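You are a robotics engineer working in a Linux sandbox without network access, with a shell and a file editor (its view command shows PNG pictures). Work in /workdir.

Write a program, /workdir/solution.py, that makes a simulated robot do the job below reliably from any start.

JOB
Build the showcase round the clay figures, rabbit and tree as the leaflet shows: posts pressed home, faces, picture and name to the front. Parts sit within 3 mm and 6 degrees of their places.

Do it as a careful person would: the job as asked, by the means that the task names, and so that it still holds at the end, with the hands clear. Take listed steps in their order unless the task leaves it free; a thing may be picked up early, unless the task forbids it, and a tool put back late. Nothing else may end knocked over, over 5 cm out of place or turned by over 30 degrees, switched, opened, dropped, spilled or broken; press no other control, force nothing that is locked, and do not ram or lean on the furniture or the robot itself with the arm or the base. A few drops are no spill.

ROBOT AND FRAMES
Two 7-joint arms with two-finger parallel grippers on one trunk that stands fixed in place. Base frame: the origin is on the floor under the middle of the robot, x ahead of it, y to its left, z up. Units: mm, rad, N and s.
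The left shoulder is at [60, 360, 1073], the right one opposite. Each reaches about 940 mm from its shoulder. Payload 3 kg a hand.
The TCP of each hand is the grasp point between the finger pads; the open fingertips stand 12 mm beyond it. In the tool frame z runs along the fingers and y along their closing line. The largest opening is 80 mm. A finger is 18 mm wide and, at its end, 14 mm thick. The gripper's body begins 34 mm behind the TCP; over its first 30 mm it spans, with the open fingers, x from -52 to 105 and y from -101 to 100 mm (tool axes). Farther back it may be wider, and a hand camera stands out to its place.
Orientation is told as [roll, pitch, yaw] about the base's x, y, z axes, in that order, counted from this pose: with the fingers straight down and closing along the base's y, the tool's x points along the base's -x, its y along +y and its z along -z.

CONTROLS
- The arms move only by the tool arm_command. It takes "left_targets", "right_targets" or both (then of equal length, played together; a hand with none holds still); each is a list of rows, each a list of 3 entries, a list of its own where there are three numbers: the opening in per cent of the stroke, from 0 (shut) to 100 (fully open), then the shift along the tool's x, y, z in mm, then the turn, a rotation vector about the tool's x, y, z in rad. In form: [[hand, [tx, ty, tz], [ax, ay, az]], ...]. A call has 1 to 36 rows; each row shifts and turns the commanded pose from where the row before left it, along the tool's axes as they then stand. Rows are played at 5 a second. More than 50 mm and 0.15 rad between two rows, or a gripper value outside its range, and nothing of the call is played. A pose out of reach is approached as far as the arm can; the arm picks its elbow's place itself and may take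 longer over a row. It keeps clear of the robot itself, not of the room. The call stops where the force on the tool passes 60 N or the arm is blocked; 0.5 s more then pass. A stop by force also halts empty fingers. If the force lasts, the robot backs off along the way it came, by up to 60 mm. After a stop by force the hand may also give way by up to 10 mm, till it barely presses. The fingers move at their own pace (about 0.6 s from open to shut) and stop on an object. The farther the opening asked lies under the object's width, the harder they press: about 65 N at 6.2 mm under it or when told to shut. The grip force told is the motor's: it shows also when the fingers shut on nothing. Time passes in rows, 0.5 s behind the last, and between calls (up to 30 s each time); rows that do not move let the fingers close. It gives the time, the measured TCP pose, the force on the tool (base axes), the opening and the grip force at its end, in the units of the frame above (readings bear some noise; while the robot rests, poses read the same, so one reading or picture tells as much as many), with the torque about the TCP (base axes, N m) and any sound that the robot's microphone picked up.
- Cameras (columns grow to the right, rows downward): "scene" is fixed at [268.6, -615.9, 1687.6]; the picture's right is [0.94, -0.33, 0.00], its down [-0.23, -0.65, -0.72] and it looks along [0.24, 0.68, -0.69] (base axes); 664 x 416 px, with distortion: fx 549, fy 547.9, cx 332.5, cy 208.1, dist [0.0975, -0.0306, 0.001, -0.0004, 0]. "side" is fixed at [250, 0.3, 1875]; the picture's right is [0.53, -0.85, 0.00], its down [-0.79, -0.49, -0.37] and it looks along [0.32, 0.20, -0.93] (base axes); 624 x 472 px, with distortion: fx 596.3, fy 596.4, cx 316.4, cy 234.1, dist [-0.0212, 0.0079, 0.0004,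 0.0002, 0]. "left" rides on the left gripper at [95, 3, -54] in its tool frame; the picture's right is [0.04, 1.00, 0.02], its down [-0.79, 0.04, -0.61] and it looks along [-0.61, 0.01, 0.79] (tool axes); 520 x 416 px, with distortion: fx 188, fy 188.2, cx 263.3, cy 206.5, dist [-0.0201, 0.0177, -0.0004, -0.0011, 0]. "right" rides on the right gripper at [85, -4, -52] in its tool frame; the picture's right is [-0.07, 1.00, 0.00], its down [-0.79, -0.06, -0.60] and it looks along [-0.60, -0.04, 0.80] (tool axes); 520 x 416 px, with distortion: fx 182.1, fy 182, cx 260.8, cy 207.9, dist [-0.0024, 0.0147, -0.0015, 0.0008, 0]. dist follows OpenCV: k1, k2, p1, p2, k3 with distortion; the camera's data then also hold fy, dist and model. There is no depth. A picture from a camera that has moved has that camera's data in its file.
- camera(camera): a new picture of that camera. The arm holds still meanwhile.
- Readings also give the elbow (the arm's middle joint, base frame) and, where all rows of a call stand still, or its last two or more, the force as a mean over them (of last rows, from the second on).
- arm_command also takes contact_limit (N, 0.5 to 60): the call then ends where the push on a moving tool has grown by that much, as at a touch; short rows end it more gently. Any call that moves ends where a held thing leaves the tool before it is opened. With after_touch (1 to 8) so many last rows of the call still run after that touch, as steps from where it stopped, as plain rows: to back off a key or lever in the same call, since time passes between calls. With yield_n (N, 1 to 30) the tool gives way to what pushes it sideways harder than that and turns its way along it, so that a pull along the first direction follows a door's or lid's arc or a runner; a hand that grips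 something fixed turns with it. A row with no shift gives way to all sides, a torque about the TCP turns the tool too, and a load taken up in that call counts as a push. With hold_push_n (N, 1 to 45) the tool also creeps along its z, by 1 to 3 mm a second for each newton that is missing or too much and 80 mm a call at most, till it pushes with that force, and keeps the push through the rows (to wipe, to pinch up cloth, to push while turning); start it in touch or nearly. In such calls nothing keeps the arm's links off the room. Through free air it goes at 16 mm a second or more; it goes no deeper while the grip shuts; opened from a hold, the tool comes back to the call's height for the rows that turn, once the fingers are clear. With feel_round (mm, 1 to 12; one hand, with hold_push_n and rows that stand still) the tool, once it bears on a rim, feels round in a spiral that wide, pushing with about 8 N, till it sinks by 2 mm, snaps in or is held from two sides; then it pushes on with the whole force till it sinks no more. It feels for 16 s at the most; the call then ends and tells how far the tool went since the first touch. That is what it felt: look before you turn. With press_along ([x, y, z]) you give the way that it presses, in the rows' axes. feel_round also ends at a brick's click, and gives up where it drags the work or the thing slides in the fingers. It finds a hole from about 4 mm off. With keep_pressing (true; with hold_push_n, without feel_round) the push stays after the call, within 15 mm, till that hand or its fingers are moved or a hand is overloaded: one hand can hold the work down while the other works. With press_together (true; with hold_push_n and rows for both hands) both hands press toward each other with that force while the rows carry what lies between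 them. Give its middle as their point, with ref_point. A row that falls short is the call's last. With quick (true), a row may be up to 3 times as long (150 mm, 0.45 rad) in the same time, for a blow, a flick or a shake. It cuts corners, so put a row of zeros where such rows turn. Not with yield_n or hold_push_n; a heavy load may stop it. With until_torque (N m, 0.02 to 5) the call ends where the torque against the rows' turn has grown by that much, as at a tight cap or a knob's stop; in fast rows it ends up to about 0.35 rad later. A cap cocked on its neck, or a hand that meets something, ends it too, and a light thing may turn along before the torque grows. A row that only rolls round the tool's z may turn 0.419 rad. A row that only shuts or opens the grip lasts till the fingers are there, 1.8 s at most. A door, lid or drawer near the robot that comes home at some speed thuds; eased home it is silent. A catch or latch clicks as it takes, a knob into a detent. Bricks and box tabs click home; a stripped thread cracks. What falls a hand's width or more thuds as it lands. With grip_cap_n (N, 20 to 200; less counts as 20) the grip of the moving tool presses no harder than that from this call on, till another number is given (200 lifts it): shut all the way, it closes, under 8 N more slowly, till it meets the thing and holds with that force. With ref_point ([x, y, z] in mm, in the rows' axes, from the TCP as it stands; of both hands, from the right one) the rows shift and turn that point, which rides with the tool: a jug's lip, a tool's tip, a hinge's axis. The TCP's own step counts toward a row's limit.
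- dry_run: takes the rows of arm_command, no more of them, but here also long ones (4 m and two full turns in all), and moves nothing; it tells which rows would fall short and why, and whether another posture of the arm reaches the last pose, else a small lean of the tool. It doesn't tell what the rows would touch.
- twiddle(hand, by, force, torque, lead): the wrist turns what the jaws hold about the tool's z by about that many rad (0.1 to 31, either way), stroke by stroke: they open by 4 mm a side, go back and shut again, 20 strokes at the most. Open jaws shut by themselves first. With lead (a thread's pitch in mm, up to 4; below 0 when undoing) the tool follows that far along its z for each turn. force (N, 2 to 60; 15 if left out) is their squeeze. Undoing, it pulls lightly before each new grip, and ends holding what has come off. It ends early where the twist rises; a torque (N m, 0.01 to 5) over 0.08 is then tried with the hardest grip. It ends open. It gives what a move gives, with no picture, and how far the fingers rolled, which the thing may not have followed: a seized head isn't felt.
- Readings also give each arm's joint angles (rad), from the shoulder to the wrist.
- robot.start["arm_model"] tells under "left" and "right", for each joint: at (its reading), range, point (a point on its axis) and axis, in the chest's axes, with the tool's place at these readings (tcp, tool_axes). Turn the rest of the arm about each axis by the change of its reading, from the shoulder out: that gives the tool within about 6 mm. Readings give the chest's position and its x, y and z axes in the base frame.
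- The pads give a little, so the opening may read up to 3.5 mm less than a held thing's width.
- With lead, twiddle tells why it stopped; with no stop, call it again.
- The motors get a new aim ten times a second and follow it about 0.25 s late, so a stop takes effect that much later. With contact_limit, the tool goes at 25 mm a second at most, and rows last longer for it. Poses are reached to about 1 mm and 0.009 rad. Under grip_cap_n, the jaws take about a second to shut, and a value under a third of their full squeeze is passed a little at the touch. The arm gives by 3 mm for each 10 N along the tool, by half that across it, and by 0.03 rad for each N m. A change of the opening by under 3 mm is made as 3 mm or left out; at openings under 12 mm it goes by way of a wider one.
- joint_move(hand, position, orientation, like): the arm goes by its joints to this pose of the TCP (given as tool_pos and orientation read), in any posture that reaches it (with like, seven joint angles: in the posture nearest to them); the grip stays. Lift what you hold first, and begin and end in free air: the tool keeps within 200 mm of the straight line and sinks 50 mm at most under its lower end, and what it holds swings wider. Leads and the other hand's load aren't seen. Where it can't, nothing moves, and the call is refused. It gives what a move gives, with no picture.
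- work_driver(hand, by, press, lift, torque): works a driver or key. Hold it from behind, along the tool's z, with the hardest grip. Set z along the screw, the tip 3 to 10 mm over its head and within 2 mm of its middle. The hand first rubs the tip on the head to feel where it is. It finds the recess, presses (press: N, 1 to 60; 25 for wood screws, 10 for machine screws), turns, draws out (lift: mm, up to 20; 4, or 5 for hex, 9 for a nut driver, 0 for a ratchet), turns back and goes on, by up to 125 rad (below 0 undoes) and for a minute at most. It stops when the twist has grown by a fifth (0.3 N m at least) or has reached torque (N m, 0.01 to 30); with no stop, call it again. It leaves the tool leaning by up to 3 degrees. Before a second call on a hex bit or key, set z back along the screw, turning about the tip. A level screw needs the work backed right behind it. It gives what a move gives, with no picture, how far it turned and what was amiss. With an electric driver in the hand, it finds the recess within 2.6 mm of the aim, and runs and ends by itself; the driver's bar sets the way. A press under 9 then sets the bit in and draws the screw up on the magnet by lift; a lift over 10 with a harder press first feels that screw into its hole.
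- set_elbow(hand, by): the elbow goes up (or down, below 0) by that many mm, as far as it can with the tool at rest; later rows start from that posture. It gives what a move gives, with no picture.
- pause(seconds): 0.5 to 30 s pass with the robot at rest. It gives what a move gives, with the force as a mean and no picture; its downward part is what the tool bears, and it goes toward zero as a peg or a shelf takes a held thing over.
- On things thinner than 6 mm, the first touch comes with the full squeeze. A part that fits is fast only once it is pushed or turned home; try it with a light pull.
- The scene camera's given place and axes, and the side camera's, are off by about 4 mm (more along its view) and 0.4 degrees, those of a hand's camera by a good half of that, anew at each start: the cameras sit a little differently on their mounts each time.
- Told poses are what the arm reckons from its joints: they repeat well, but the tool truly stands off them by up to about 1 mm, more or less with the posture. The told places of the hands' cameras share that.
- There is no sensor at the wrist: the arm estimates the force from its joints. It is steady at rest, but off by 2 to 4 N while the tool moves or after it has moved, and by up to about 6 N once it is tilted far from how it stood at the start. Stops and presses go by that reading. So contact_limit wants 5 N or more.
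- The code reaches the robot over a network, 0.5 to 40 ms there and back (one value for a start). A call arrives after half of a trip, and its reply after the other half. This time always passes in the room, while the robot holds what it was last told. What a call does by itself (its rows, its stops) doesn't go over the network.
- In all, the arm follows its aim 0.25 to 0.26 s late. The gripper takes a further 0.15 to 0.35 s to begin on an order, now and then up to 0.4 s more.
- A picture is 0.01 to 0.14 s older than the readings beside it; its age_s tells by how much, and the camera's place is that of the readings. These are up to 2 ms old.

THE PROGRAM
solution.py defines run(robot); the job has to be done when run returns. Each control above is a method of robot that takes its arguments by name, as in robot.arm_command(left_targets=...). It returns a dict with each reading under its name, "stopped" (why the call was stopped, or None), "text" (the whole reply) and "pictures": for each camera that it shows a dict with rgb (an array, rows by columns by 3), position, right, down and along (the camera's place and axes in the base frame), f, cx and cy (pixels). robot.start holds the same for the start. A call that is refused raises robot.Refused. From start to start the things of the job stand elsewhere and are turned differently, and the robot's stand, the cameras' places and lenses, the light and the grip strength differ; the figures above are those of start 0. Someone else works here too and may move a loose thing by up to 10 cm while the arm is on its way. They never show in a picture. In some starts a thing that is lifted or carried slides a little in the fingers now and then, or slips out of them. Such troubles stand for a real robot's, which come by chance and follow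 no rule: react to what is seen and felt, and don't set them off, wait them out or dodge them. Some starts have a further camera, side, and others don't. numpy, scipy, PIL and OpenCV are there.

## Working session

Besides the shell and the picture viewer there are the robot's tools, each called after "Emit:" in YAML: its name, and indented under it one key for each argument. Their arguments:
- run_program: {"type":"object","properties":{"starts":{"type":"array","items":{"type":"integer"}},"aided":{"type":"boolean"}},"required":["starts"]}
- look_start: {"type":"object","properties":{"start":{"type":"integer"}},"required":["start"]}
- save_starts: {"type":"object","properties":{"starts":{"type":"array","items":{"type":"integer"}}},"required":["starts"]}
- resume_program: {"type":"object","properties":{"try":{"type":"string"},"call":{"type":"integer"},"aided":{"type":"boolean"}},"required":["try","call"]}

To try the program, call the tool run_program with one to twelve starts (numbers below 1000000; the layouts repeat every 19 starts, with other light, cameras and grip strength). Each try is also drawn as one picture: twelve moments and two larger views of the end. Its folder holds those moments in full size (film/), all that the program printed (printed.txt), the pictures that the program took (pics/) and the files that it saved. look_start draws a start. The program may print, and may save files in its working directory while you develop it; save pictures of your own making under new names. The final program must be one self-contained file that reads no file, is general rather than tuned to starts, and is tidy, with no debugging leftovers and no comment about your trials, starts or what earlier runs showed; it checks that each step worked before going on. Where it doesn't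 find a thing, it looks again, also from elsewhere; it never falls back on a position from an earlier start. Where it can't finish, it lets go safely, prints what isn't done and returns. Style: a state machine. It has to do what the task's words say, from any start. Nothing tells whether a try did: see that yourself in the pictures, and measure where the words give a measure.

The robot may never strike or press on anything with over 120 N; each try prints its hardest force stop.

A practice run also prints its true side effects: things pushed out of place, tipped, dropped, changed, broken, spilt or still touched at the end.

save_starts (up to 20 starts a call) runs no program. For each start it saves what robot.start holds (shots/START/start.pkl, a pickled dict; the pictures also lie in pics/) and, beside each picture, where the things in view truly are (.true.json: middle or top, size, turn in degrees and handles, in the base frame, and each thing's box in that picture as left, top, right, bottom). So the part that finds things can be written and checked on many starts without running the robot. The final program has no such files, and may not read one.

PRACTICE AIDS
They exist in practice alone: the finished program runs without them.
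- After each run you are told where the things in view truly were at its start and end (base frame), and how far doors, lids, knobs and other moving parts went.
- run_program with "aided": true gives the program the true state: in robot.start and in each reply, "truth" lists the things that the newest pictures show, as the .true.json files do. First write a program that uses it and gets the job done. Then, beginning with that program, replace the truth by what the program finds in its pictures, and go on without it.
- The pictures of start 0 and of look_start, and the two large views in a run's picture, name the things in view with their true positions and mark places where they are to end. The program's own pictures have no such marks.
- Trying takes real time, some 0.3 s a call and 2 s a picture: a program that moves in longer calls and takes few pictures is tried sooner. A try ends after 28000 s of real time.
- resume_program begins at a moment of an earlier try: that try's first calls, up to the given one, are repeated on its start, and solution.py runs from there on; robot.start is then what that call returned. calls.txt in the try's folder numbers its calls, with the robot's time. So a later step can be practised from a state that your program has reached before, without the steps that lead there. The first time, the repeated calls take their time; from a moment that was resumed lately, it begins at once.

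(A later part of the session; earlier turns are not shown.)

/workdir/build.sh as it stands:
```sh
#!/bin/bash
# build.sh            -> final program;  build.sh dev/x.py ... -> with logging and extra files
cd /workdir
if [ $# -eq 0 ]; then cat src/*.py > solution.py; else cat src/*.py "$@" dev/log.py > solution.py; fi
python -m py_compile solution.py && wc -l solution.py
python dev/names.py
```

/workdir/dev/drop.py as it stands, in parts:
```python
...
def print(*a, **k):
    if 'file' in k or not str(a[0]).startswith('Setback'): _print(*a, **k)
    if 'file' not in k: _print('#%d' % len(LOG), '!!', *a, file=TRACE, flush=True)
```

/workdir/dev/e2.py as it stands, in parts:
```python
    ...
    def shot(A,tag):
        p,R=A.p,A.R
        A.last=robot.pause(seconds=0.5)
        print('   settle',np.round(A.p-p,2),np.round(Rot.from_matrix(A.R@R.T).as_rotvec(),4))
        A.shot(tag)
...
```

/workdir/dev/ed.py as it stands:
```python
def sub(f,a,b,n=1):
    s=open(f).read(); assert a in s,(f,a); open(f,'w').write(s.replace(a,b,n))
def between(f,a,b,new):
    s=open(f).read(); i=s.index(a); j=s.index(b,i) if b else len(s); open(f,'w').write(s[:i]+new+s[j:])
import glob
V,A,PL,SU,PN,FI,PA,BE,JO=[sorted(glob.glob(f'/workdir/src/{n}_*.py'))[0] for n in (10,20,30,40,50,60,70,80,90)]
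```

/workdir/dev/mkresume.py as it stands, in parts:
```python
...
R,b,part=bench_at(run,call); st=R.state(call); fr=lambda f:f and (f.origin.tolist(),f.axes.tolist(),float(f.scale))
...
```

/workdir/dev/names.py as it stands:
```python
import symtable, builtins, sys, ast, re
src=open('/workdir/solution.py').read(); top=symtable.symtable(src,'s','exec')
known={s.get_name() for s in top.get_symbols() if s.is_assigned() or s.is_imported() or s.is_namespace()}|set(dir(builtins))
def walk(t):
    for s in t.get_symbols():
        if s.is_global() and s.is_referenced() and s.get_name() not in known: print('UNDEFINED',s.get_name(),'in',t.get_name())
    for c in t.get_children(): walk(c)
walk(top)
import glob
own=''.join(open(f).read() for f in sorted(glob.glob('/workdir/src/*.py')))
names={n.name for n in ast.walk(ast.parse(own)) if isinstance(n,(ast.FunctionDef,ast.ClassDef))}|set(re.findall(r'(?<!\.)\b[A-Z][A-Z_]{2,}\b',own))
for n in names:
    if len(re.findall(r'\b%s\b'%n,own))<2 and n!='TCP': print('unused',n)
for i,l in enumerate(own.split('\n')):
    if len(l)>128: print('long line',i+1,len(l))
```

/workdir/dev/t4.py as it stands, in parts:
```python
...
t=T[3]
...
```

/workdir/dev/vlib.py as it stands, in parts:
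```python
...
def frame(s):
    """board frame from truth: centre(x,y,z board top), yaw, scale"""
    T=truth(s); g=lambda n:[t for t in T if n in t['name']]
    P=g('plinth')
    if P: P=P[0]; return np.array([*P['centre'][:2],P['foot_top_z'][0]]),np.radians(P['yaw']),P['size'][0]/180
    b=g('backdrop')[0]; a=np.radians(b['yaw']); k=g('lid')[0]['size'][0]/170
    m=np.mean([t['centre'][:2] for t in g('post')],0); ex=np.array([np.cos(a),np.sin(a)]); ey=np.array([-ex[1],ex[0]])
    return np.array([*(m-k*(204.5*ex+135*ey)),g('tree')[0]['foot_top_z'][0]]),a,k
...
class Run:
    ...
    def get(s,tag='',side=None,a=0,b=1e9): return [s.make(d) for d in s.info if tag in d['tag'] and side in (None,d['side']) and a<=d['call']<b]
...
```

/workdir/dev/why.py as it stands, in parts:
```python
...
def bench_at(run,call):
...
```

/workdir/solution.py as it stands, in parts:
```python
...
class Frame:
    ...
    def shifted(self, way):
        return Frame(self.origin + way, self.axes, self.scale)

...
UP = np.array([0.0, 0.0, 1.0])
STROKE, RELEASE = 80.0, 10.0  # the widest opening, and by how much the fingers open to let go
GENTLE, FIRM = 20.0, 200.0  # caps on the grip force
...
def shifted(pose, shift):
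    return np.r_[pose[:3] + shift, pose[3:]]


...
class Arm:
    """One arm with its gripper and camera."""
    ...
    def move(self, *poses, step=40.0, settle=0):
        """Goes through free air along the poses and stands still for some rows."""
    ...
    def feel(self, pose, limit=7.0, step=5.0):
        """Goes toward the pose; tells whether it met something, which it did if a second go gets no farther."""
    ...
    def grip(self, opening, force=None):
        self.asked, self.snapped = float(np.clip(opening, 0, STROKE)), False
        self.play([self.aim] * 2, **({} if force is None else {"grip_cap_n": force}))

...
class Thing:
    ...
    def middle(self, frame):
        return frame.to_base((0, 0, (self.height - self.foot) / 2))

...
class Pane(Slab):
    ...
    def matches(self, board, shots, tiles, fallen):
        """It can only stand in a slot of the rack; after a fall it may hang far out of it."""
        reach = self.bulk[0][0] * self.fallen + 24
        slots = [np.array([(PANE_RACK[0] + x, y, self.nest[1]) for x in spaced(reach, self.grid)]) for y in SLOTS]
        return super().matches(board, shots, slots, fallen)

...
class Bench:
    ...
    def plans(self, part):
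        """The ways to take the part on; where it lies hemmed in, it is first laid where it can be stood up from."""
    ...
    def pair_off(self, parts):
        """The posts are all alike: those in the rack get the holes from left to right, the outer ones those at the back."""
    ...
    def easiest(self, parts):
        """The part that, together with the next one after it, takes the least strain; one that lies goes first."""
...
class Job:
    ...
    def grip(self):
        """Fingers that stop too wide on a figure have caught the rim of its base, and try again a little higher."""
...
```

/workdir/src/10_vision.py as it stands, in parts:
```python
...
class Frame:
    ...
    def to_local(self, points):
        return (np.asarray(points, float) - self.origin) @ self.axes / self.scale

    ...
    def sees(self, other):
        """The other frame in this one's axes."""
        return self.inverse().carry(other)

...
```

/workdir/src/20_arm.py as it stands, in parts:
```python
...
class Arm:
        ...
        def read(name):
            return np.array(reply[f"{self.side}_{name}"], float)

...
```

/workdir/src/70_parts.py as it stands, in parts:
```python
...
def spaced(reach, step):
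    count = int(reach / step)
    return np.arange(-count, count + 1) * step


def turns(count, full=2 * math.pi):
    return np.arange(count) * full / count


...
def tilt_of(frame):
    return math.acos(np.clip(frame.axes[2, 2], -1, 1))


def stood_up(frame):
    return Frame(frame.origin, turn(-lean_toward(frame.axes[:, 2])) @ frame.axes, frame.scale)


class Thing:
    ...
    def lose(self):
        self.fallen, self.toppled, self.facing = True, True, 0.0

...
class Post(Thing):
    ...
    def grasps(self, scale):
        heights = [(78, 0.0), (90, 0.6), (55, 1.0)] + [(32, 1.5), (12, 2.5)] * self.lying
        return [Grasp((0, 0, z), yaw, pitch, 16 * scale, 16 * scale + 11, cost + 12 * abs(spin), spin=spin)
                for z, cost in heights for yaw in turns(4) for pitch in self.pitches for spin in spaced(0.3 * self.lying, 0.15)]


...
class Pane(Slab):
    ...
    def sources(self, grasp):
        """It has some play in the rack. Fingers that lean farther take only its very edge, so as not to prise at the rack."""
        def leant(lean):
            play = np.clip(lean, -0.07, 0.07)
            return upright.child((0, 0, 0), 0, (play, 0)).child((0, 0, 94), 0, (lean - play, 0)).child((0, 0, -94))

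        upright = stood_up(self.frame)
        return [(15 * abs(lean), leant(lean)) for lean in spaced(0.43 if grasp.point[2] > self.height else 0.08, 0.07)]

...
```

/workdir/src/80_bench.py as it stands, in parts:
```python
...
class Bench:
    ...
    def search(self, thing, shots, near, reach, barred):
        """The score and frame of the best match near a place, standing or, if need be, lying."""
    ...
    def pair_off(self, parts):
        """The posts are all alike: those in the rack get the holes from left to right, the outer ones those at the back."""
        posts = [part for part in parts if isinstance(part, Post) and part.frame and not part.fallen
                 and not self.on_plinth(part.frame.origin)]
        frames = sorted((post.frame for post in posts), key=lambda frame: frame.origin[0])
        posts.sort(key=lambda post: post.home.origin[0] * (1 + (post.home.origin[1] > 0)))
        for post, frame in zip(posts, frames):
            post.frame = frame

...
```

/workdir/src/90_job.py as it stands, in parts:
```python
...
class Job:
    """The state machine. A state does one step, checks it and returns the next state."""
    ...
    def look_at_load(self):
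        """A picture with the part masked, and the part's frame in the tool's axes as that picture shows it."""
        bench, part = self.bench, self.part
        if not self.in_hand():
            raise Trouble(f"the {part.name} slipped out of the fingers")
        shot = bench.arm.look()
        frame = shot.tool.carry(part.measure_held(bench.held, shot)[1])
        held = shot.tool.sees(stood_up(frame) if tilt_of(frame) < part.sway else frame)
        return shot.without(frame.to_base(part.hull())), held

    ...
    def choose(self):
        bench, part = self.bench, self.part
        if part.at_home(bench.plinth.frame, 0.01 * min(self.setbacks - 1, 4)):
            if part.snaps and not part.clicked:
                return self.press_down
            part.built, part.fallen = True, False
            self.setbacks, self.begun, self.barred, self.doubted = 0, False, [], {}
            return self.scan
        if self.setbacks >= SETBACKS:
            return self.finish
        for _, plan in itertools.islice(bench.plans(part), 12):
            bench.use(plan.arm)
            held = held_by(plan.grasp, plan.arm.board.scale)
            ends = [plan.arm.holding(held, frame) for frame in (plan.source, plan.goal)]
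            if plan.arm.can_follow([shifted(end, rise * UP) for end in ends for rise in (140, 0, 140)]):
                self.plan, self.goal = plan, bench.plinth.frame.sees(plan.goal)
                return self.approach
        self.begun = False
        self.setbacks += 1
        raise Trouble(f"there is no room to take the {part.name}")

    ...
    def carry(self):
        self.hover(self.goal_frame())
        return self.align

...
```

```bash
cd /workdir && python - <<'EOF'
exec(open('dev/ed.py').read())
sub(BE, '''"""The posts are all alike: those in the rack get the holes from left to right, the outer ones those at the back."""''',
 '''"""The posts are all alike: from left to right they get the holes, the outer ones those at the back."""''')
sub(PA, '''                for z, cost in heights for yaw in turns(4) for pitch in self.pitches for spin in spaced(0.3 * self.lying, 0.15)]''',
'''                for z, cost in heights for yaw in turns(4) for pitch in self.pitches
                for spin in spaced(0.3 * self.lying, 0.15)]''')
sub(PA, '''"""It has some play in the rack. Fingers that lean farther take only its very edge, so as not to prise at the rack."""''',
'''"""It has some play in the rack. Fingers that lean farther take only its very edge, so as not to prise."""''')
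EOF
grep -n -E "SCAN|!!" runs/036_start541/trace.txt | cut -c1-100 | sed -n 9,13p; awk '$2>560 && $2<670 {printf "%s:%s:%s ", $1, $2, substr($4,1,3)}' runs/035_start541/calls.txt
```

```text
239:#309 SCAN  
253:#329 !! Setback: the left arm did not get there (stopped in row 4 (left hand): the held thing le
261:#336 SCAN  
284:#366 SCAN  
307:#394 SCAN  
285:561.8:arm 286:561.8:cam 287:566.0:arm 288:566.0:cam 289:570.7:arm 290:570.7:dry 291:576.1:arm 292:580.4:arm 293:583.3:arm 294:584.0:arm 295:585.1:arm 296:587.4:arm 297:588.3:arm 298:588.3:cam 299:593.9:arm 300:593.9:cam 301:594.9:arm 302:596.6:arm 303:599.2:arm 304:600.9:arm 305:603.0:arm 306:603.7:arm 307:604.9:arm 308:606.8:arm 309:611.7:arm 310:611.7:cam 311:615.8:arm 312:615.8:cam 313:619.8:arm 314:619.8:cam 315:622.3:arm 316:622.3:cam 317:625.3:arm 318:625.3:cam 319:628.7:arm 320:628.7:cam 321:632.2:arm 322:632.2:cam 323:632.5:dry 324:635.2:arm 325:636.7:arm 326:638.8:arm 327:640.1:arm 328:641.5:arm 329:643.8:arm 330:644.7:arm 331:644.7:cam 332:646.9:arm 333:647.6:arm 334:648.9:arm 335:650.6:arm 336:655.9:arm 337:655.9:cam 338:658.5:arm 339:658.5:cam 340:663.7:arm 341:663.7:cam 342:666.3:arm 343:666.3:cam 344:669.1:arm 345:669.1:cam 
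```

```bash
cd /workdir && python dev/mkresume.py 036_start541 336 11 && cat >> dev/resume_state.py <<'EOF'
_rs = Job.survey
def _rs2(self):
    state = _rs(self)
    self.part, self.begun = self.bench.parts[8], True
    self.part.lose()
    return self.review
Job.survey = _rs2
EOF
./build.sh dev/trace.py dev/resume_state.py
```

```text
036_start541 336 scan
2231 solution.py
```

Emit:
resume_program:
  try: "035_start541"
  call: 335
  aided: true

```text
start 541: the program ran to its end; ended at 1043 s after 220 calls; force stops 0; side effects: none; picture: runs/039_start541/film.png
truly, at the start (base frame, mm): pink clay figure middle [444.0, 333.0, 788.0], turned 170.0 degrees; purple clay figure middle [450.0, 404.0, 788.0], turned 81.0 degrees; green clay tree middle [483.0, 294.0, 790.0], turned 68.0 degrees; white clay rabbit middle [646.0, 300.0, 774.0], turned 21.0 degrees; painted blue backdrop middle [639.0, 390.0, 799.0], turned -77.0 degrees; wide clear pane middle [598.0, 381.0, 799.0], turned -77.0 degrees; narrow clear pane middle [558.0, 371.0, 799.0], turned -77.0 degrees; narrow clear pane middle [517.0, 362.0, 799.0], turned -77.0 degrees; showcase lid middle [573.0, -9.0, 772.0], turned 10.0 degrees; gold name plate middle [666.0, 17.0, 766.0], turned 103.0 degrees; grooved corner post middle [706.0, 93.0, 809.0], turned 103.0 degrees; grooved corner post middle [715.0, 51.0, 809.0], turned 103.0 degrees; grooved corner post middle [725.0, 10.0, 809.0], turned 111.0 degrees; grooved corner post middle [734.0, -32.0, 809.0], turned 103.0 degrees; apple doll arm middle [571.0, 617.0, 761.0], turned -77.0 degrees; red hat flower middle [656.0, 586.0, 757.0], turned -77.0 degrees
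truly, at the end (base frame, mm): pink clay figure middle [550.0, 224.0, 803.0], turned -77.0 degrees; purple clay figure middle [559.0, 186.0, 803.0], turned -77.0 degrees; green clay tree middle [595.0, 152.0, 805.0], turned 95.0 degrees; white clay rabbit middle [554.0, 143.0, 790.0], turned -77.0 degrees; painted blue backdrop middle [585.0, 453.0, 800.0], turned -78.0 degrees; wide clear pane middle [593.0, 379.0, 799.0], turned -77.0 degrees; narrow clear pane middle [559.0, 372.0, 799.0], turned -77.0 degrees; narrow clear pane middle [518.0, 362.0, 799.0], turned -77.0 degrees; showcase lid middle [573.0, -9.0, 772.0], turned 10.0 degrees; gold name plate middle [666.0, 17.0, 766.0], turned 103.0 degrees; grooved corner post middle [537.0, 109.0, 817.0], turned -167.0 degrees; grooved corner post middle [505.0, 244.0, 817.0], turned 103.0 degrees; grooved corner post middle [627.0, 130.0, 817.0], turned 103.0 degrees; grooved corner post middle [595.0, 265.0, 817.0], turned 104.0 degrees; oblong showcase plinth middle [557.0, 185.0, 761.0], turned -77.0 degrees; showcase work board middle [584.0, 188.0, 753.0], turned -77.0 degrees
Setback: the backdrop was not found
Setback: the backdrop was not found
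Setback: the backdrop was not found
Setback: the backdrop was not found
Setback: the backdrop was not found
Not done: backdrop, narrow pane, narrow pane, wide pane, lid, name plate
cpu 20 calls 220 shots 96
```

```bash
cd /workdir && sed -n 1,22p runs/039_start541/trace.txt | cut -c1-200; cat > dev/t73.py <<'EOF'
__name__='x'; exec(open('/workdir/dev/why.py').read())
R=Run('039_start541'); S=R.get(side='left')[:10]
print([t for t in S[2].truth if 'backdrop' in t['name'] or 'wide' in t['name']])
B=S[2].board; print(B.to_local([585,453,800]),B.to_local([593,379,799]),B.scale)
print(sorted(int(f.split('/')[-1][:3]) for f in R.files.values())[:10])
EOF
python dev/t73.py
```

```text
#1    right [554.65 186.33 749.44] leaflet (0.0 238.0 -12.0) y-7.4 t0.0
#1    left [555.8  185.65 751.34] leaflet (0.0 239.5 -12.0) y-6.9 t0.0
#1 REVIEW  
#5    measure plinth 2 s0.68 (1.1 0.9 0.0) y0.0 t0.0 d2.2 | true (1.0 1.1 -0.4) y-0 t0
#5    measure rabbit 2 s0.63 (44.5 -11.7 16.9) y1.8 t0.0 d0.7 | true (44.7 -12.4 17.0) y-0 t0
#5    measure tree 2 s0.63 (45.7 33.7 17.0) y1.6 t0.0 d0.9 | true (45.2 33.2 17.0) y172 t0
#5    measure pink figure 2 s0.60 (-41.6 3.8 16.9) y0.6 t0.0 d1.1 | true (-42.0 3.3 17.0) y-0 t0
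#5    measure purple figure 2 s0.63 (0.8 3.6 17.0) y0.3 t0.0 d0.7 | true (0.4 3.5 17.0) y-0 t0
#5 SCAN  
#9    search backdrop s0.00 (-195.4 89.5 2.8) y0.6 t4.6 cpu 0 | LIES t21 err [  6.7 -74.1  -1.1]
#13    search backdrop s0.22 (-238.3 95.1 3.4) y6.1 t3.7 cpu 0 | LIES t21 err [  3.6 -34.3  -0.5]
#17    search backdrop s0.00 (-220.2 49.3 3.1) y-3.6 t4.5 cpu 0 | LIES t21 err [-27.5 -58.7  -0.9]
#21    search backdrop s0.00 (-196.0 90.5 3.4) y1.0 t5.4 cpu 0 | LIES t21 err [  6.9 -73.7  -0.6]
#26    search backdrop s0.00 (-219.8 88.3 2.9) y4.7 t0.4 cpu 0 | LIES t21 err [  2.9 -50.3  -2.6]
#30    search backdrop s0.00 (-194.4 91.2 3.1) y-0.6 t5.4 cpu 0 | LIES t21 err [  6.5 -73.6  -2.7]
#34    search backdrop s0.00 (-218.7 89.2 3.1) y-0.6 t3.9 cpu 0 | LIES t21 err [  0.7 -51.9  -2.6]
#38    search backdrop s0.00 (-122.3 -3.7 3.0) y3.7 t4.3 cpu 0 | LIES t21 err [ -62.8 -158.3   -2.7]
#38 INSPECT backdrop t=718
#47    measure backdrop 4 s0.00 (-201.8 142.6 3.8) y-4.1 t5.5 d8.9 front -0.82 blue -0.18 | LIES t21 err [ 60.8 -55.6  -0.3]
#47    search backdrop s0.00 (-221.0 -0.3 3.9) y0.5 t4.8 cpu 0 | LIES t21 err [-71.9 -68.3  -0.1]
#47 !! Setback: the backdrop was not found
#47 RECOVER  
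[{'name': 'painted blue backdrop', 'centre': [585.0, 453.0, 800.0], 'size': [129.0, 3.0, 91.0], 'yaw': -78.0, 'tilt': 21, 'foot_top_z': [740.0, 860.0]}, {'name': 'wide clear pane', 'centre': [593.0, 379.0, 799.0], 'size': [129.0, 3.0, 91.0], 'yaw': -77.0, 'tilt': 5, 'foot_top_z': [754.0, 844.0]}]
[-275.51   96.66   52.88] [-195.29   86.92   51.78] 0.9210600017206685
[385, 387, 389, 391, 393, 395, 397, 399, 401, 403]
```

```bash
cd /workdir; for f in runs/*/trace.txt; do r=$(grep -E "(pane|backdrop).*LIES" $f | sed -E 's/.*(search|measure) ([a-z ]+) [0-9s].*LIES (t[0-9]+).*/\2 \3/' | sort | uniq -c | sort -rn | head -2 | tr -s ' \n' ' '); [ -n "$r" ] && echo "$f $r"; done | cut -c1-130; echo; echo "tries since run 019:" $(ls -d runs/0{19,2[2-4],2[7-9],3[0-2],35,36}_* | wc -l); for d in runs/0{19,2[2-4],2[7-9],3[0-2],35,36}_*; do grep -H "Not done" $d/printed.txt | cut -c6-75; done
```

```text
runs/020_start353/trace.txt  1 #433 held wide pane s0.00 shift [ 0. 0. -0.] turn [0. 0. 0.] (-195.3 165.0 51.8) y0.1 t24.0 | LIES 
runs/020_start354/trace.txt  1 #409 held wide pane s0.00 shift [0. 0. 0.] turn [0. 0. 0.] (-196.4 165.4 51.7) y0.2 t24.1 | LIES t2
runs/021_start372/trace.txt  1 #776 held wide pane s0.00 shift [-0. 0. 0.] turn [0. 0. 0.] (-195.9 168.2 52.1) y-0.3 t24.0 | LIES 
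runs/022_start384/trace.txt  15 narrow pane t69 
runs/022_start391/trace.txt  50 backdrop t31 
runs/024_start429/trace.txt  28 wide pane t68 1 #428 held wide pane s0.00 shift [0. 0. 0.] turn [0. 0. 0.] (-196.2 164.4 52.6) y0.
runs/024_start430/trace.txt  34 wide pane t68 1 #440 held wide pane s0.00 shift [0. 0. 0.] turn [0. 0. 0.] (-195.6 165.3 51.2) y0.
runs/025_start429/trace.txt  1 #20 held wide pane s0.00 shift [-0. 0. 0.] turn [0. 0. 0.] (-196.8 166.5 52.0) y0.2 t24.0 | LIES t2
runs/027_start448/trace.txt  1 #473 held wide pane s0.00 shift [-0. 0. -0.] turn [0. 0. 0.] (-194.9 167.0 52.5) y0.1 t23.9 | LIES 
runs/027_start467/trace.txt  1 #455 held wide pane s0.00 shift [ 0. 0. -0.] turn [0. 0. 0.] (-194.8 166.8 52.3) y0.0 t23.9 | LIES 
runs/039_start541/trace.txt  42 backdrop t21 

tries since run 019: 98
019_start329/printed.txt:Not done: tree, pink figure, purple figure, p
019_start331/printed.txt:Not done: tree, pink figure, purple figure, p
019_start334/printed.txt:Not done: rabbit, tree, pink figure, purple f
019_start335/printed.txt:Not done: post, post, backdrop, narrow pane, 
022_start384/printed.txt:Not done: narrow pane, wide pane, lid, name p
022_start388/printed.txt:Not done: name plate
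022_start391/printed.txt:Not done: backdrop, narrow pane, narrow pane,
022_start392/printed.txt:Not done: post, backdrop, narrow pane, narrow
023_start404/printed.txt:Not done: post, post, post, post, backdrop, n
024_start422/printed.txt:Not done: name plate
024_start429/printed.txt:Not done: wide pane, lid, name plate
024_start430/printed.txt:Not done: wide pane, lid, name plate
028_start505/printed.txt:Not done: narrow pane, wide pane, lid, name p
029_start517/printed.txt:Not done: wide pane, lid, name plate
029_start519/printed.txt:Not done: rabbit, pink figure, purple figure,
030_start517/printed.txt:Not done: wide pane, lid, name plate
030_start519/printed.txt:Not done: rabbit, pink figure, purple figure,
032_start526/printed.txt:Not done: name plate
035_start536/printed.txt:Not done: post, backdrop, narrow pane, narrow
035_start538/printed.txt:Not done: rabbit, pink figure, purple figure,
035_start541/printed.txt:Not done: backdrop, narrow pane, narrow pane,
```

```bash
cd /workdir && python - <<'EOF'
exec(open('dev/ed.py').read())
sub(PA, '''        """It can only stand in a slot of the rack; after a fall it may hang far out of it."""
        reach = self.bulk[0][0] * self.fallen + 24
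''', '''        """It can only stand in a slot of the rack; after a fall it may be well off the middle."""
        reach = 48 if self.fallen else 24
''')
EOF
cat > dev/t74.py <<'EOF'


import pickle
def run(robot):
    robot.start = {**_S, **robot.start}
    arm = Arm(robot, "right")
    def show(tag):
        r = robot.camera(camera="right"); print(tag, arm.opening, [(t['centre'], t['yaw'], t['tilt']) for t in r.get("truth", []) if "rabbit" in str(t)])
    arm.grip(0, GENTLE); show("first")
    arm.grip(arm.opening + RELEASE / 2)
    arm.move(shifted(arm.aim, 3 * UP), step=4, settle=1); show("open")
    arm.grip(0, GENTLE); show("second")
    arm.feel(shifted(arm.aim, 40 * UP), 30); show("lifted")
EOF
python - <<'EOF'
import pickle,json
s=pickle.load(open('/workdir/runs/036_start538/log.pkl','rb'))['start']
open('/workdir/dev/t74.py','a').write('\n_S = '+json.dumps({k:s[k] for k in('arm_model','chest position')},default=lambda a:a.tolist())+'\n')
EOF
cat src/*.py dev/t74.py > solution.py && python -m py_compile solution.py
```

```text
(no output)
```

Emit:
resume_program:
  try: "035_start538"
  call: 49
  aided: true

```text
start 538: the program crashed; ended at 111 s after 0 calls; force stops 0; side effects: the hand isn't clear of show back; picture: runs/040_start538/film.png
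truly, at the start (base frame, mm): pink clay figure middle [607.0, 228.0, 795.0], turned 159.0 degrees; purple clay figure middle [632.0, 160.0, 795.0], turned 11.0 degrees; green clay tree middle [620.0, 105.0, 797.0], turned 169.0 degrees; white clay rabbit middle [835.0, 67.0, 780.0], turned 36.0 degrees; painted blue backdrop middle [823.0, 171.0, 807.0], turned -91.0 degrees; wide clear pane middle [777.0, 172.0, 807.0], turned -91.0 degrees; narrow clear pane middle [732.0, 174.0, 807.0], turned -91.0 degrees; narrow clear pane middle [686.0, 175.0, 807.0], turned -91.0 degrees; showcase lid middle [638.0, -245.0, 777.0], turned -113.0 degrees; gold name plate middle [749.0, -234.0, 771.0], turned 89.0 degrees; grooved corner post middle [812.0, -164.0, 818.0], turned 89.0 degrees; grooved corner post middle [811.0, -211.0, 818.0], turned 5.0 degrees; grooved corner post middle [810.0, -258.0, 818.0], turned 89.0 degrees; grooved corner post middle [809.0, -304.0, 818.0], turned 89.0 degrees; oblong showcase plinth middle [678.0, -23.0, 766.0], turned -91.0 degrees; apple doll arm middle [803.0, 388.0, 764.0], turned -91.0 degrees
truly, at the end (base frame, mm): pink clay figure middle [607.0, 228.0, 795.0], turned 159.0 degrees; purple clay figure middle [632.0, 160.0, 795.0], turned 11.0 degrees; green clay tree middle [620.0, 105.0, 797.0], turned 169.0 degrees; white clay rabbit middle [835.0, 67.0, 780.0], turned 36.0 degrees; painted blue backdrop middle [823.0, 171.0, 807.0], turned -91.0 degrees; wide clear pane middle [777.0, 172.0, 807.0], turned -91.0 degrees; narrow clear pane middle [732.0, 174.0, 807.0], turned -91.0 degrees; narrow clear pane middle [686.0, 175.0, 807.0], turned -91.0 degrees; showcase lid middle [638.0, -245.0, 777.0], turned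 -113.0 degrees; gold name plate middle [749.0, -234.0, 771.0], turned 89.0 degrees; grooved corner post middle [812.0, -164.0, 818.0], turned 89.0 degrees; grooved corner post middle [811.0, -211.0, 818.0], turned 5.0 degrees; grooved corner post middle [810.0, -258.0, 818.0], turned 89.0 degrees; grooved corner post middle [809.0, -304.0, 818.0], turned 89.0 degrees; showcase work board middle [709.0, -29.0, 756.0], turned -91.0 degrees; showcase leaflet middle [985.0, 1.0, 875.0], turned -88.0 degrees
~~~~~~~~^^^^^^^^^^^^^^^
  File "<frozen runpy>", line 294, in run_path
  File "<frozen runpy>", line 98, in _run_module_code
  File "<frozen runpy>", line 88, in _run_code
  File "solution.py", line 2092, in <module>
    _S = {"arm_model": {"left": {"at": [0.16581, -0.01344, 0.08936, 2.14641, 0.00175, 1.0088, 0.25447], "range": [[-2.86234, 2.86234], [-1.72788, 1.72788], [-2.86234, 2.86234], [0.10472, 3.03687], [-2.86234, 2.86234], [-0.57596, 3.12414], [-3.64774, 2.07694]], "point": [[60.0, 360.0, 0.0], [60.0, 360.0, 0.0], [55.8, 360.7, 316.0], [135.6, 339.9, 317.1], [492.6, 246.9, 182.2], [492.6, 246.9, 182.2], [577.7, 224.8, 75.1]], "axis": [[0.0, 0.0, -1.0], [0.1651, 0.9863, 0.0], [0.0132, -0.0022, -0.9999], [0.2524, 0.9676, 0.0012], [-0.8188, 0.2129, 0.5331], [0.2516, 0.9678, -0.0002], [0.0003, 0.0001, 1.0]], "slides": [false, false, false, false, false, false, false], "tcp": [577.7, 224.8, -24.9], "tool_axes": [[-1.0, -0.0001, 0.0003], [-0.0001, 1.0, -0.0001], [-0.0003, -0.0001, -1.0]]}, "right": {"at": [-0.7025, -0.34191, -0.0569, 2.53527, -0.02321, 0.94824, -0.74246], "range": [[-2.86234, 2.86234], [-1.72788, 1.72788], [-2.86234, 2.86234], [0.10472, 3.03687], [-2.86234, 2.86234], [-0.57596, 3.12414], [-3.64774, 2.07694]], "point": [[60.0, -360.0, 0.0], [60.0, -360.0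, 0.0], [-20.9, -291.6, 297.7], [35.3, -345.3, 325.3], [299.3, -590.1, 168.2], [299.3, -590.1, 168.2], [364.1, -649.5, 61.2]], "axis": [[0.0, 0.0, 1.0], [0.6461, 0.7632, 0.0], [-0.2559, 0.2166, 0.9421], [0.686, 0.7274, 0.0191], [0.5984, -0.549, -0.5835], [0.6762, 0.7367, 0.0002], [-0.0002, 0.0005, -1.0]], "slides": [false, false, false, false, false, false, false], "tcp": [364.1, -649.5, -38.8], "tool_axes": [[-1.0, 0.0, 0.0002], [0.0, 1.0, 0.0005], [-0.0002, 0.0005, -1.0]]}}, "chest position": [0.1, -0.1, 1072.9]}
                                                                                                                                                                                                                                                                                                                                                                                                                                                                                                                                                                                                                                          ^^^^^
NameError: name 'false' is not defined. Did you mean: 'False'?
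```

```bash
cd /workdir && sed -i 's/false/False/g' dev/t74.py && cat src/*.py dev/t74.py > solution.py && python -c "exec(open('solution.py').read()); print('ok')"
```

```text
ok
```

Emit:
resume_program:
  try: "035_start538"
  call: 49
  aided: true

```text
start 538: the program ran to its end; ended at 120 s after 9 calls; force stops 0; side effects: show rabbit is still touched; picture: runs/041_start538/film.png
truly, at the start (base frame, mm): pink clay figure middle [607.0, 228.0, 795.0], turned 159.0 degrees; purple clay figure middle [632.0, 160.0, 795.0], turned 11.0 degrees; green clay tree middle [620.0, 105.0, 797.0], turned 169.0 degrees; white clay rabbit middle [835.0, 67.0, 780.0], turned 36.0 degrees; painted blue backdrop middle [823.0, 171.0, 807.0], turned -91.0 degrees; wide clear pane middle [777.0, 172.0, 807.0], turned -91.0 degrees; narrow clear pane middle [732.0, 174.0, 807.0], turned -91.0 degrees; narrow clear pane middle [686.0, 175.0, 807.0], turned -91.0 degrees; showcase lid middle [638.0, -245.0, 777.0], turned -113.0 degrees; gold name plate middle [749.0, -234.0, 771.0], turned 89.0 degrees; grooved corner post middle [812.0, -164.0, 818.0], turned 89.0 degrees; grooved corner post middle [811.0, -211.0, 818.0], turned 5.0 degrees; grooved corner post middle [810.0, -258.0, 818.0], turned 89.0 degrees; grooved corner post middle [809.0, -304.0, 818.0], turned 89.0 degrees; oblong showcase plinth middle [678.0, -23.0, 766.0], turned -91.0 degrees; apple doll arm middle [803.0, 388.0, 764.0], turned -91.0 degrees
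truly, at the end (base frame, mm): pink clay figure middle [607.0, 228.0, 795.0], turned 159.0 degrees; purple clay figure middle [632.0, 160.0, 795.0], turned 11.0 degrees; green clay tree middle [620.0, 105.0, 797.0], turned 169.0 degrees; white clay rabbit middle [834.0, 66.0, 821.0], turned 28.0 degrees; painted blue backdrop middle [823.0, 171.0, 807.0], turned -91.0 degrees; wide clear pane middle [777.0, 172.0, 807.0], turned -91.0 degrees; narrow clear pane middle [732.0, 174.0, 807.0], turned -91.0 degrees; narrow clear pane middle [686.0, 175.0, 807.0], turned -91.0 degrees; showcase lid middle [638.0, -245.0, 777.0], turned -113.0 degrees; gold name plate middle [749.0, -234.0, 771.0], turned 89.0 degrees; grooved corner post middle [812.0, -164.0, 818.0], turned 89.0 degrees; grooved corner post middle [811.0, -211.0, 818.0], turned 5.0 degrees; grooved corner post middle [810.0, -258.0, 818.0], turned 89.0 degrees; grooved corner post middle [809.0, -304.0, 818.0], turned 89.0 degrees; showcase leaflet middle [985.0, 1.0, 875.0], turned -88.0 degrees; showcase work board middle [709.0, -29.0, 756.0], turned -91.0 degrees
first 28.6 [([835.0, 67.0, 780.0], 35.0, 0)]
open 33.5 [([835.0, 67.0, 780.0], 35.0, 0)]
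second 18.5 [([835.0, 66.0, 781.0], 28.0, 6)]
lifted 18.5 [([834.0, 66.0, 821.0], 28.0, 6)]
```

```bash
cd /workdir && ./build.sh; sed -n 12,50p runs/036_start538/trace.txt | cut -c1-190; sed -n 212,218p runs/036_start538/trace.txt | cut -c1-170
```

```text
2077 solution.py
#36    measure purple figure 2 s0.66 (-185.4 -59.7 0.2) y15.5 t0.0 d0.6 | true (-185.5 -60.0 0.3) y15 t0
#36 CHOOSE  
#37    plan left (0, 0, 60) yaw 255 pitch -0.15 goal (44.0 32.0 17.0) y-45.0 t0.0 room [ 9.6  31.29] slack [186.  42.] twist [-0.64 -1.27]
#37 APPROACH  
#39    measure tree 1 s0.59 (-137.4 -58.8 0.1) y1.4 t0.0 d0.9 | true (-136.5 -58.8 0.3) y-108 t0
#39 GRIP  
#43    opening 30.7 of 30.5 force 18
#43 LIFT  
#46    held tree s0.54 shift [ 0.22  0.01 -0.28] turn [0.4  1.91 0.01] (-138.7 -59.0 39.5) y1.4 t1.9 | true (-136.5 -59.9 39.2) y-108 t0
#46    opening 30.7 of 30.5 force 16
#46 CARRY  
#47    opening 30.7 of 30.5 force 17
#47 ALIGN  
#48    held tree s0.58 shift [ 0.37 -0.18 -0.27] turn [ 0.38  1.92 -0.06] (42.5 33.5 48.5) y-44.7 t1.9 | true (44.4 31.2 48.2) y-154 t0
#48    measure plinth 1 s0.73 (0.1 -0.1 -0.2) y-0.0 t0.0 d0.3 | true (0.1 0.2 0.2) y0 t0
#48 INSERT  
#50      play 7.0 h9.24 [46.02 29.76 86.76] F [-0.8  0.6 -1.3] g 30.7  
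#51      play 6.0 h5.14 [45.9  30.36 82.66] F [-0.8  1.5 -0.5] g 30.7  stopped in row 5 
#52      play 6.0 h4.94 [45.48 31.15 82.46] F [ 0.2  1.8 -2. ] g 30.7  stopped in row 4 
#54      play 6.0 h4.94 [47.   30.58 82.46] F [ 0.3  0.1 -1.4] g 30.5  stopped in row 6 
#55      play 6.0 h4.94 [47.11 30.09 82.46] F [-1.   0.  -1.7] g 30.5  stopped in row 4 
#57      play 6.0 h4.64 [45.89 30.86 82.16] F [ 0.3  1.  -1.4] g 30.5  stopped in row 4 
#58      play 6.0 h4.44 [45.57 31.75 81.97] F [ 0.9  1.1 -1.3] g 30.5  stopped in row 4 
#60      play 6.0 h3.34 [44.29 31.12 80.87] F [-0.9  0.  -1.8] g 30.5  stopped in row 7 
#61      play 6.0 h3.34 [44.39 31.02 80.87] F [ 0.4  0.4 -1.2] g 30.5  stopped in row 4 
#63      play 6.0 h3.84 [45.12 29.54 81.37] F [-0.1  0.5 -2.1] g 30.5  stopped in row 6 
#64      play 6.0 h3.74 [45.02 29.74 81.27] F [-0.6  1.4 -1.7] g 30.5  stopped in row 4 
#66      play 6.0 h4.54 [48.1  30.51 82.06] F [-0.5  0.7  0. ] g 30.5  stopped in row 5 
#67      play 6.0 h4.44 [47.79 31.   81.96] F [-0.9  0.9 -0.8] g 30.5  stopped in row 4 
#69      play 6.0 h4.04 [46.74 32.88 81.57] F [-1.1  0.5 -1.3] g 30.5  stopped in row 6 
#70      play 6.0 h4.34 [47.34 32.99 81.86] F [-0.8  0.9 -0.9] g 30.4  stopped in row 4 
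#72      play 6.0 h3.44 [45.53 33.45 80.97] F [ 0.   1.7 -0.8] g 30.4  stopped in row 6 
#73      play 6.0 h3.34 [45.44 33.25 80.87] F [ 0.1  0.8 -1.4] g 30.4  stopped in row 4 
#75      play 6.0 h2.44 [43.86 32.41 79.97] F [0.  1.3 0.3] g 30.4  stopped in row 6 
#76      play 6.0 h2.24 [43.34 33.2  79.77] F [-0.9  0.8 -1.1] g 30.4  stopped in row 4 
#76 RELEASE  
#79 CHECK  
#83    measure plinth 2 s0.78 (0.2 -0.1 -0.1) y-0.0 t0.0 d0.1 | true (0.1 0.2 0.2) y0 t0
#83    measure tree 2 s-0.31 (50.0 46.8 17.0) y-46.1 t0.0 d16.0 | LIES t115 err [-55.5  -9.   38.3]
#304      play 6.0 h-0.28 [ 43.84 -11.36  39.99] F [-0.7  0.2 -1.1] g 17.4  stopped in row 8 
#305      play 6.0 h-0.28 [ 44.03 -11.06  39.99] F [-1.1  0.6 -1.8] g 17.4  stopped in row 3 
#305 RELEASE  
#308 CHECK  
#317    measure plinth 4 s0.79 (0.1 0.2 0.2) y0.1 t0.0 d0.4 | true (0.1 0.2 0.2) y0 t0
#317    measure rabbit 4 s0.74 (44.5 -11.5 17.2) y-4.6 t0.0 d1.4 | true (44.3 -11.7 17.2) y-5 t0
#317 CHOOSE  
```

```bash
cd /workdir && cat > dev/t75.py <<'EOF'
import re,glob,numpy as np,collections
D=collections.defaultdict(list)
for f in sorted(glob.glob('/workdir/runs/0*/trace.txt')):
    run=f.split('/')[-2]
    if int(run[:3])<19: continue
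    L=open(f).read().split('\n'); goal=None
    for i,l in enumerate(L):
        m=re.search(r'plan .* pitch (\S+) goal \((\S+) (\S+) (\S+)\)',l)
        if m: pitch=float(m[1]); goal=np.array([float(x) for x in m.groups()[1:]])
        m=re.search(r'#(\d+) +held (tree|rabbit|pink|purple).* s(\S+) shift.*\] \((\S+) (\S+) (\S+)\) y\S+ t(\S+) \| true \((\S+) (\S+) (\S+)\) y\S+ t(\d+)',l)
        if m and 'ALIGN' in L[i-1] and abs(goal[2]-17)<1:
            v=[float(x) for x in m.groups()[2:]]
            D['doll' if m[2][0]=='p' else m[2]].append((run,m[1],pitch,np.array(v[1:3])-goal[:2],np.array(v[5:7])-goal[:2],v[4],v[8]))
for k,R in D.items():
    M=np.array([r[3] for r in R]); T=np.array([r[4] for r in R]); print(k,len(R))
    n=np.linalg.norm(M,axis=1)[:,None]+1e-9
    for name,E in (('gripped',0*M),('measured',M),('half',M/2),('less1',M*np.maximum(1-1/n,0)),('less1.5',M*np.maximum(1-1.5/n,0))):
        e=np.linalg.norm(E-T,axis=1); print(f'   {name:9s} med {np.median(e):.2f} >1.5: {(e>1.5).sum()} >2: {(e>2).sum()} >2.5: {(e>2.5).sum()} >3.5: {(e>3.5).sum()}')
    for r in R:
        if max(np.linalg.norm(r[3]),np.linalg.norm(r[4]))>2.0: print('      ',r[0],r[1],'p',r[2],'meas',r[3].round(1),'true',r[4].round(1),'t',r[5],r[6])
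EOF
python dev/t75.py
```

```text
rabbit 81
   gripped   med 0.94 >1.5: 15 >2: 4 >2.5: 2 >3.5: 2
   measured  med 0.85 >1.5: 13 >2: 7 >2.5: 6 >3.5: 4
   half      med 0.82 >1.5: 12 >2: 7 >2.5: 4 >3.5: 3
   less1     med 0.94 >1.5: 16 >2: 6 >2.5: 4 >3.5: 4
   less1.5   med 0.95 >1.5: 16 >2: 5 >2.5: 4 >3.5: 3
       019_start326 54 p -0.15 meas [ 4.6 -1.7] true [-1.6  0.5] t 12.0 5.0
       019_start326 81 p 0.0 meas [ 0.3 -4.3] true [-0.9  0.2] t 12.9 1.0
       023_start399 116 p 0.6 meas [-0.9  0.1] true [-1.8  0.9] t 2.6 1.0
       024_start435 53 p 0.6 meas [ 0.7 -1.4] true [-0.4 -2. ] t 2.5 1.0
       031_start513 86 p 0.45 meas [-0.1 -0.5] true [-2.2  3.4] t 3.9 1.0
       031_start519 55 p -0.9 meas [-3.1 -0.7] true [ 3.7 -0.5] t 5.1 10.0
tree 67
   gripped   med 0.81 >1.5: 11 >2: 6 >2.5: 3 >3.5: 1
   measured  med 1.00 >1.5: 14 >2: 4 >2.5: 4 >3.5: 1
   half      med 0.76 >1.5: 9 >2: 2 >2.5: 2 >3.5: 1
   less1     med 0.80 >1.5: 9 >2: 3 >2.5: 2 >3.5: 1
   less1.5   med 0.81 >1.5: 8 >2: 5 >2.5: 2 >3.5: 1
       019_start327 48 p 0.0 meas [-1.7  0. ] true [-2.2 -1. ] t 1.2 0.0
       019_start330 116 p 0.0 meas [1.6 1.6] true [-0.3 -0.2] t 2.2 0.0
       021_start362 91 p 0.0 meas [-2.5 -1. ] true [-2.5 -0.5] t 2.2 0.0
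       022_start382 48 p 0.0 meas [1.5 0.8] true [ 2.4 -0.2] t 0.9 0.0
       022_start391 49 p 0.0 meas [-2.3  0.5] true [-1.5  0.9] t 1.1 0.0
       023_start408 48 p 0.0 meas [-0.7 -0.2] true [-4.1 -1.8] t 0.2 0.0
       023_start412 48 p 0.0 meas [ 0.1 -0.8] true [-0.2 -2. ] t 0.2 0.0
       023_start414 48 p 0.0 meas [-0.6 -0.1] true [-3.1 -0.9] t 0.1 0.0
       024_start424 91 p 0.15 meas [0.  2.7] true [1.2 1.2] t 2.4 5.0
       036_start538 48 p -0.15 meas [-1.5  1.5] true [ 0.4 -0.8] t 1.9 0.0
doll 134
   gripped   med 0.81 >1.5: 13 >2: 5 >2.5: 0 >3.5: 0
   measured  med 0.84 >1.5: 10 >2: 2 >2.5: 0 >3.5: 0
   half      med 0.73 >1.5: 6 >2: 1 >2.5: 0 >3.5: 0
   less1     med 0.80 >1.5: 8 >2: 4 >2.5: 0 >3.5: 0
   less1.5   med 0.81 >1.5: 11 >2: 4 >2.5: 0 >3.5: 0
       021_start373 125 p 0.3 meas [-0.2 -1. ] true [-0.5 -2. ] t 0.6 0.0
       022_start391 167 p 0.6 meas [0.9 0.2] true [1.5 1.7] t 1.0 0.0
       022_start392 124 p 0.3 meas [-1.9  2.3] true [-1.6  1.2] t 3.1 2.0
       023_start400 122 p 0.0 meas [ 0.2 -0.5] true [ 2.  -1.3] t 0.8 0.0
       023_start408 125 p 0.0 meas [-0.5 -0.2] true [-1.3 -1.8] t 0.5 0.0
       027_start449 125 p 0.3 meas [-0.3  2.5] true [-0.9  1.7] t 2.3 0.0
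```

```bash
cd /workdir && python - <<'EOF'
exec(open('dev/ed.py').read())
sub(JO, '''        """A picture with the part masked, and the part's frame in the tool's axes as that picture shows it."""
''', '''        """A picture with the part masked, and the part's frame in the tool's axes as that picture shows it.

        A figure that hangs about upright is taken to be midway between where it was gripped and where it seems to be."""
''')
sub(JO, '''        held = shot.tool.sees(stood_up(frame) if tilt_of(frame) < part.sway else frame)
''', '''        midway = stood_up(frame).shifted((shot.tool.carry(bench.held).origin - frame.origin) * (0.5, 0.5, 0))
        held = shot.tool.sees(midway if tilt_of(frame) < part.sway else frame)
''')
sub(JO, "0.01 * min(self.setbacks - 1, 4)", "0.005 * min(self.setbacks - 1, 6)")
EOF
./build.sh
(OMP_NUM_THREADS=1 timeout 560 python dev/mock.py 0 2 4 6 8 10 12 14 16 18 > /tmp/m0.txt 2>&1) & (OMP_NUM_THREADS=1 timeout 560 python dev/mock.py 1 3 5 7 9 11 13 15 17 > /tmp/m1.txt 2>&1); wait; cat /tmp/m0.txt /tmp/m1.txt | sed -E 's/\[(rabbit|pink|purple|backdr|wide|name|narrow|tree|lid)[^]]*\] ?//g; s/cpu[0-9]+ calls [0-9]+ pics [0-9]+//' | cut -c1-200
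```

```text
2080 solution.py
0  The showcase is built.;  
2  The showcase is built.;  
4  The showcase is built.;  
6  The showcase is built.;  
8  The showcase is built.;  
10  The showcase is built.;  
12  The showcase is built.;  
14  The showcase is built.;  
16  The showcase is built.;  
18  The showcase is built.;  
1  The showcase is built.;  
3  The showcase is built.;  
5  The showcase is built.;  
7  The showcase is built.;  
9  The showcase is built.;  
11  The showcase is built.;  
13  The showcase is built.;  
15  The showcase is built.;  
17  The showcase is built.;  rabbit/grip/purple:2
```

```bash
cd /workdir && cat src/*.py | cmp - solution.py && echo "final build" && cp -r src old/src_042 && cp solution.py old/solution_042.py && cat > dev/t76.py <<'EOF'
__name__='x'; exec(open('/workdir/dev/why.py').read())
R,b,part=bench_at('036_start536',185)
while (W:=[p for p in b.parts if isinstance(p,Post) and not p.built]):
    b.pair_off(W); p=b.easiest(W); c,pl=next(b.plans(p)); b.arm=pl.arm
    print(p.frame.origin[0].round(),'->',p.home.origin[:2],round(c,1),pl.arm.side); p.built=True
EOF
OMP_NUM_THREADS=1 python dev/t76.py
```

```text
final build
274.0 -> [75. 60.] 2.1 right
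181.0 -> [-75. -40.] 2.6 right
228.0 -> [ 75. -40.] 1.0 right
135.0 -> [-75.  60.] 2.4 left
```

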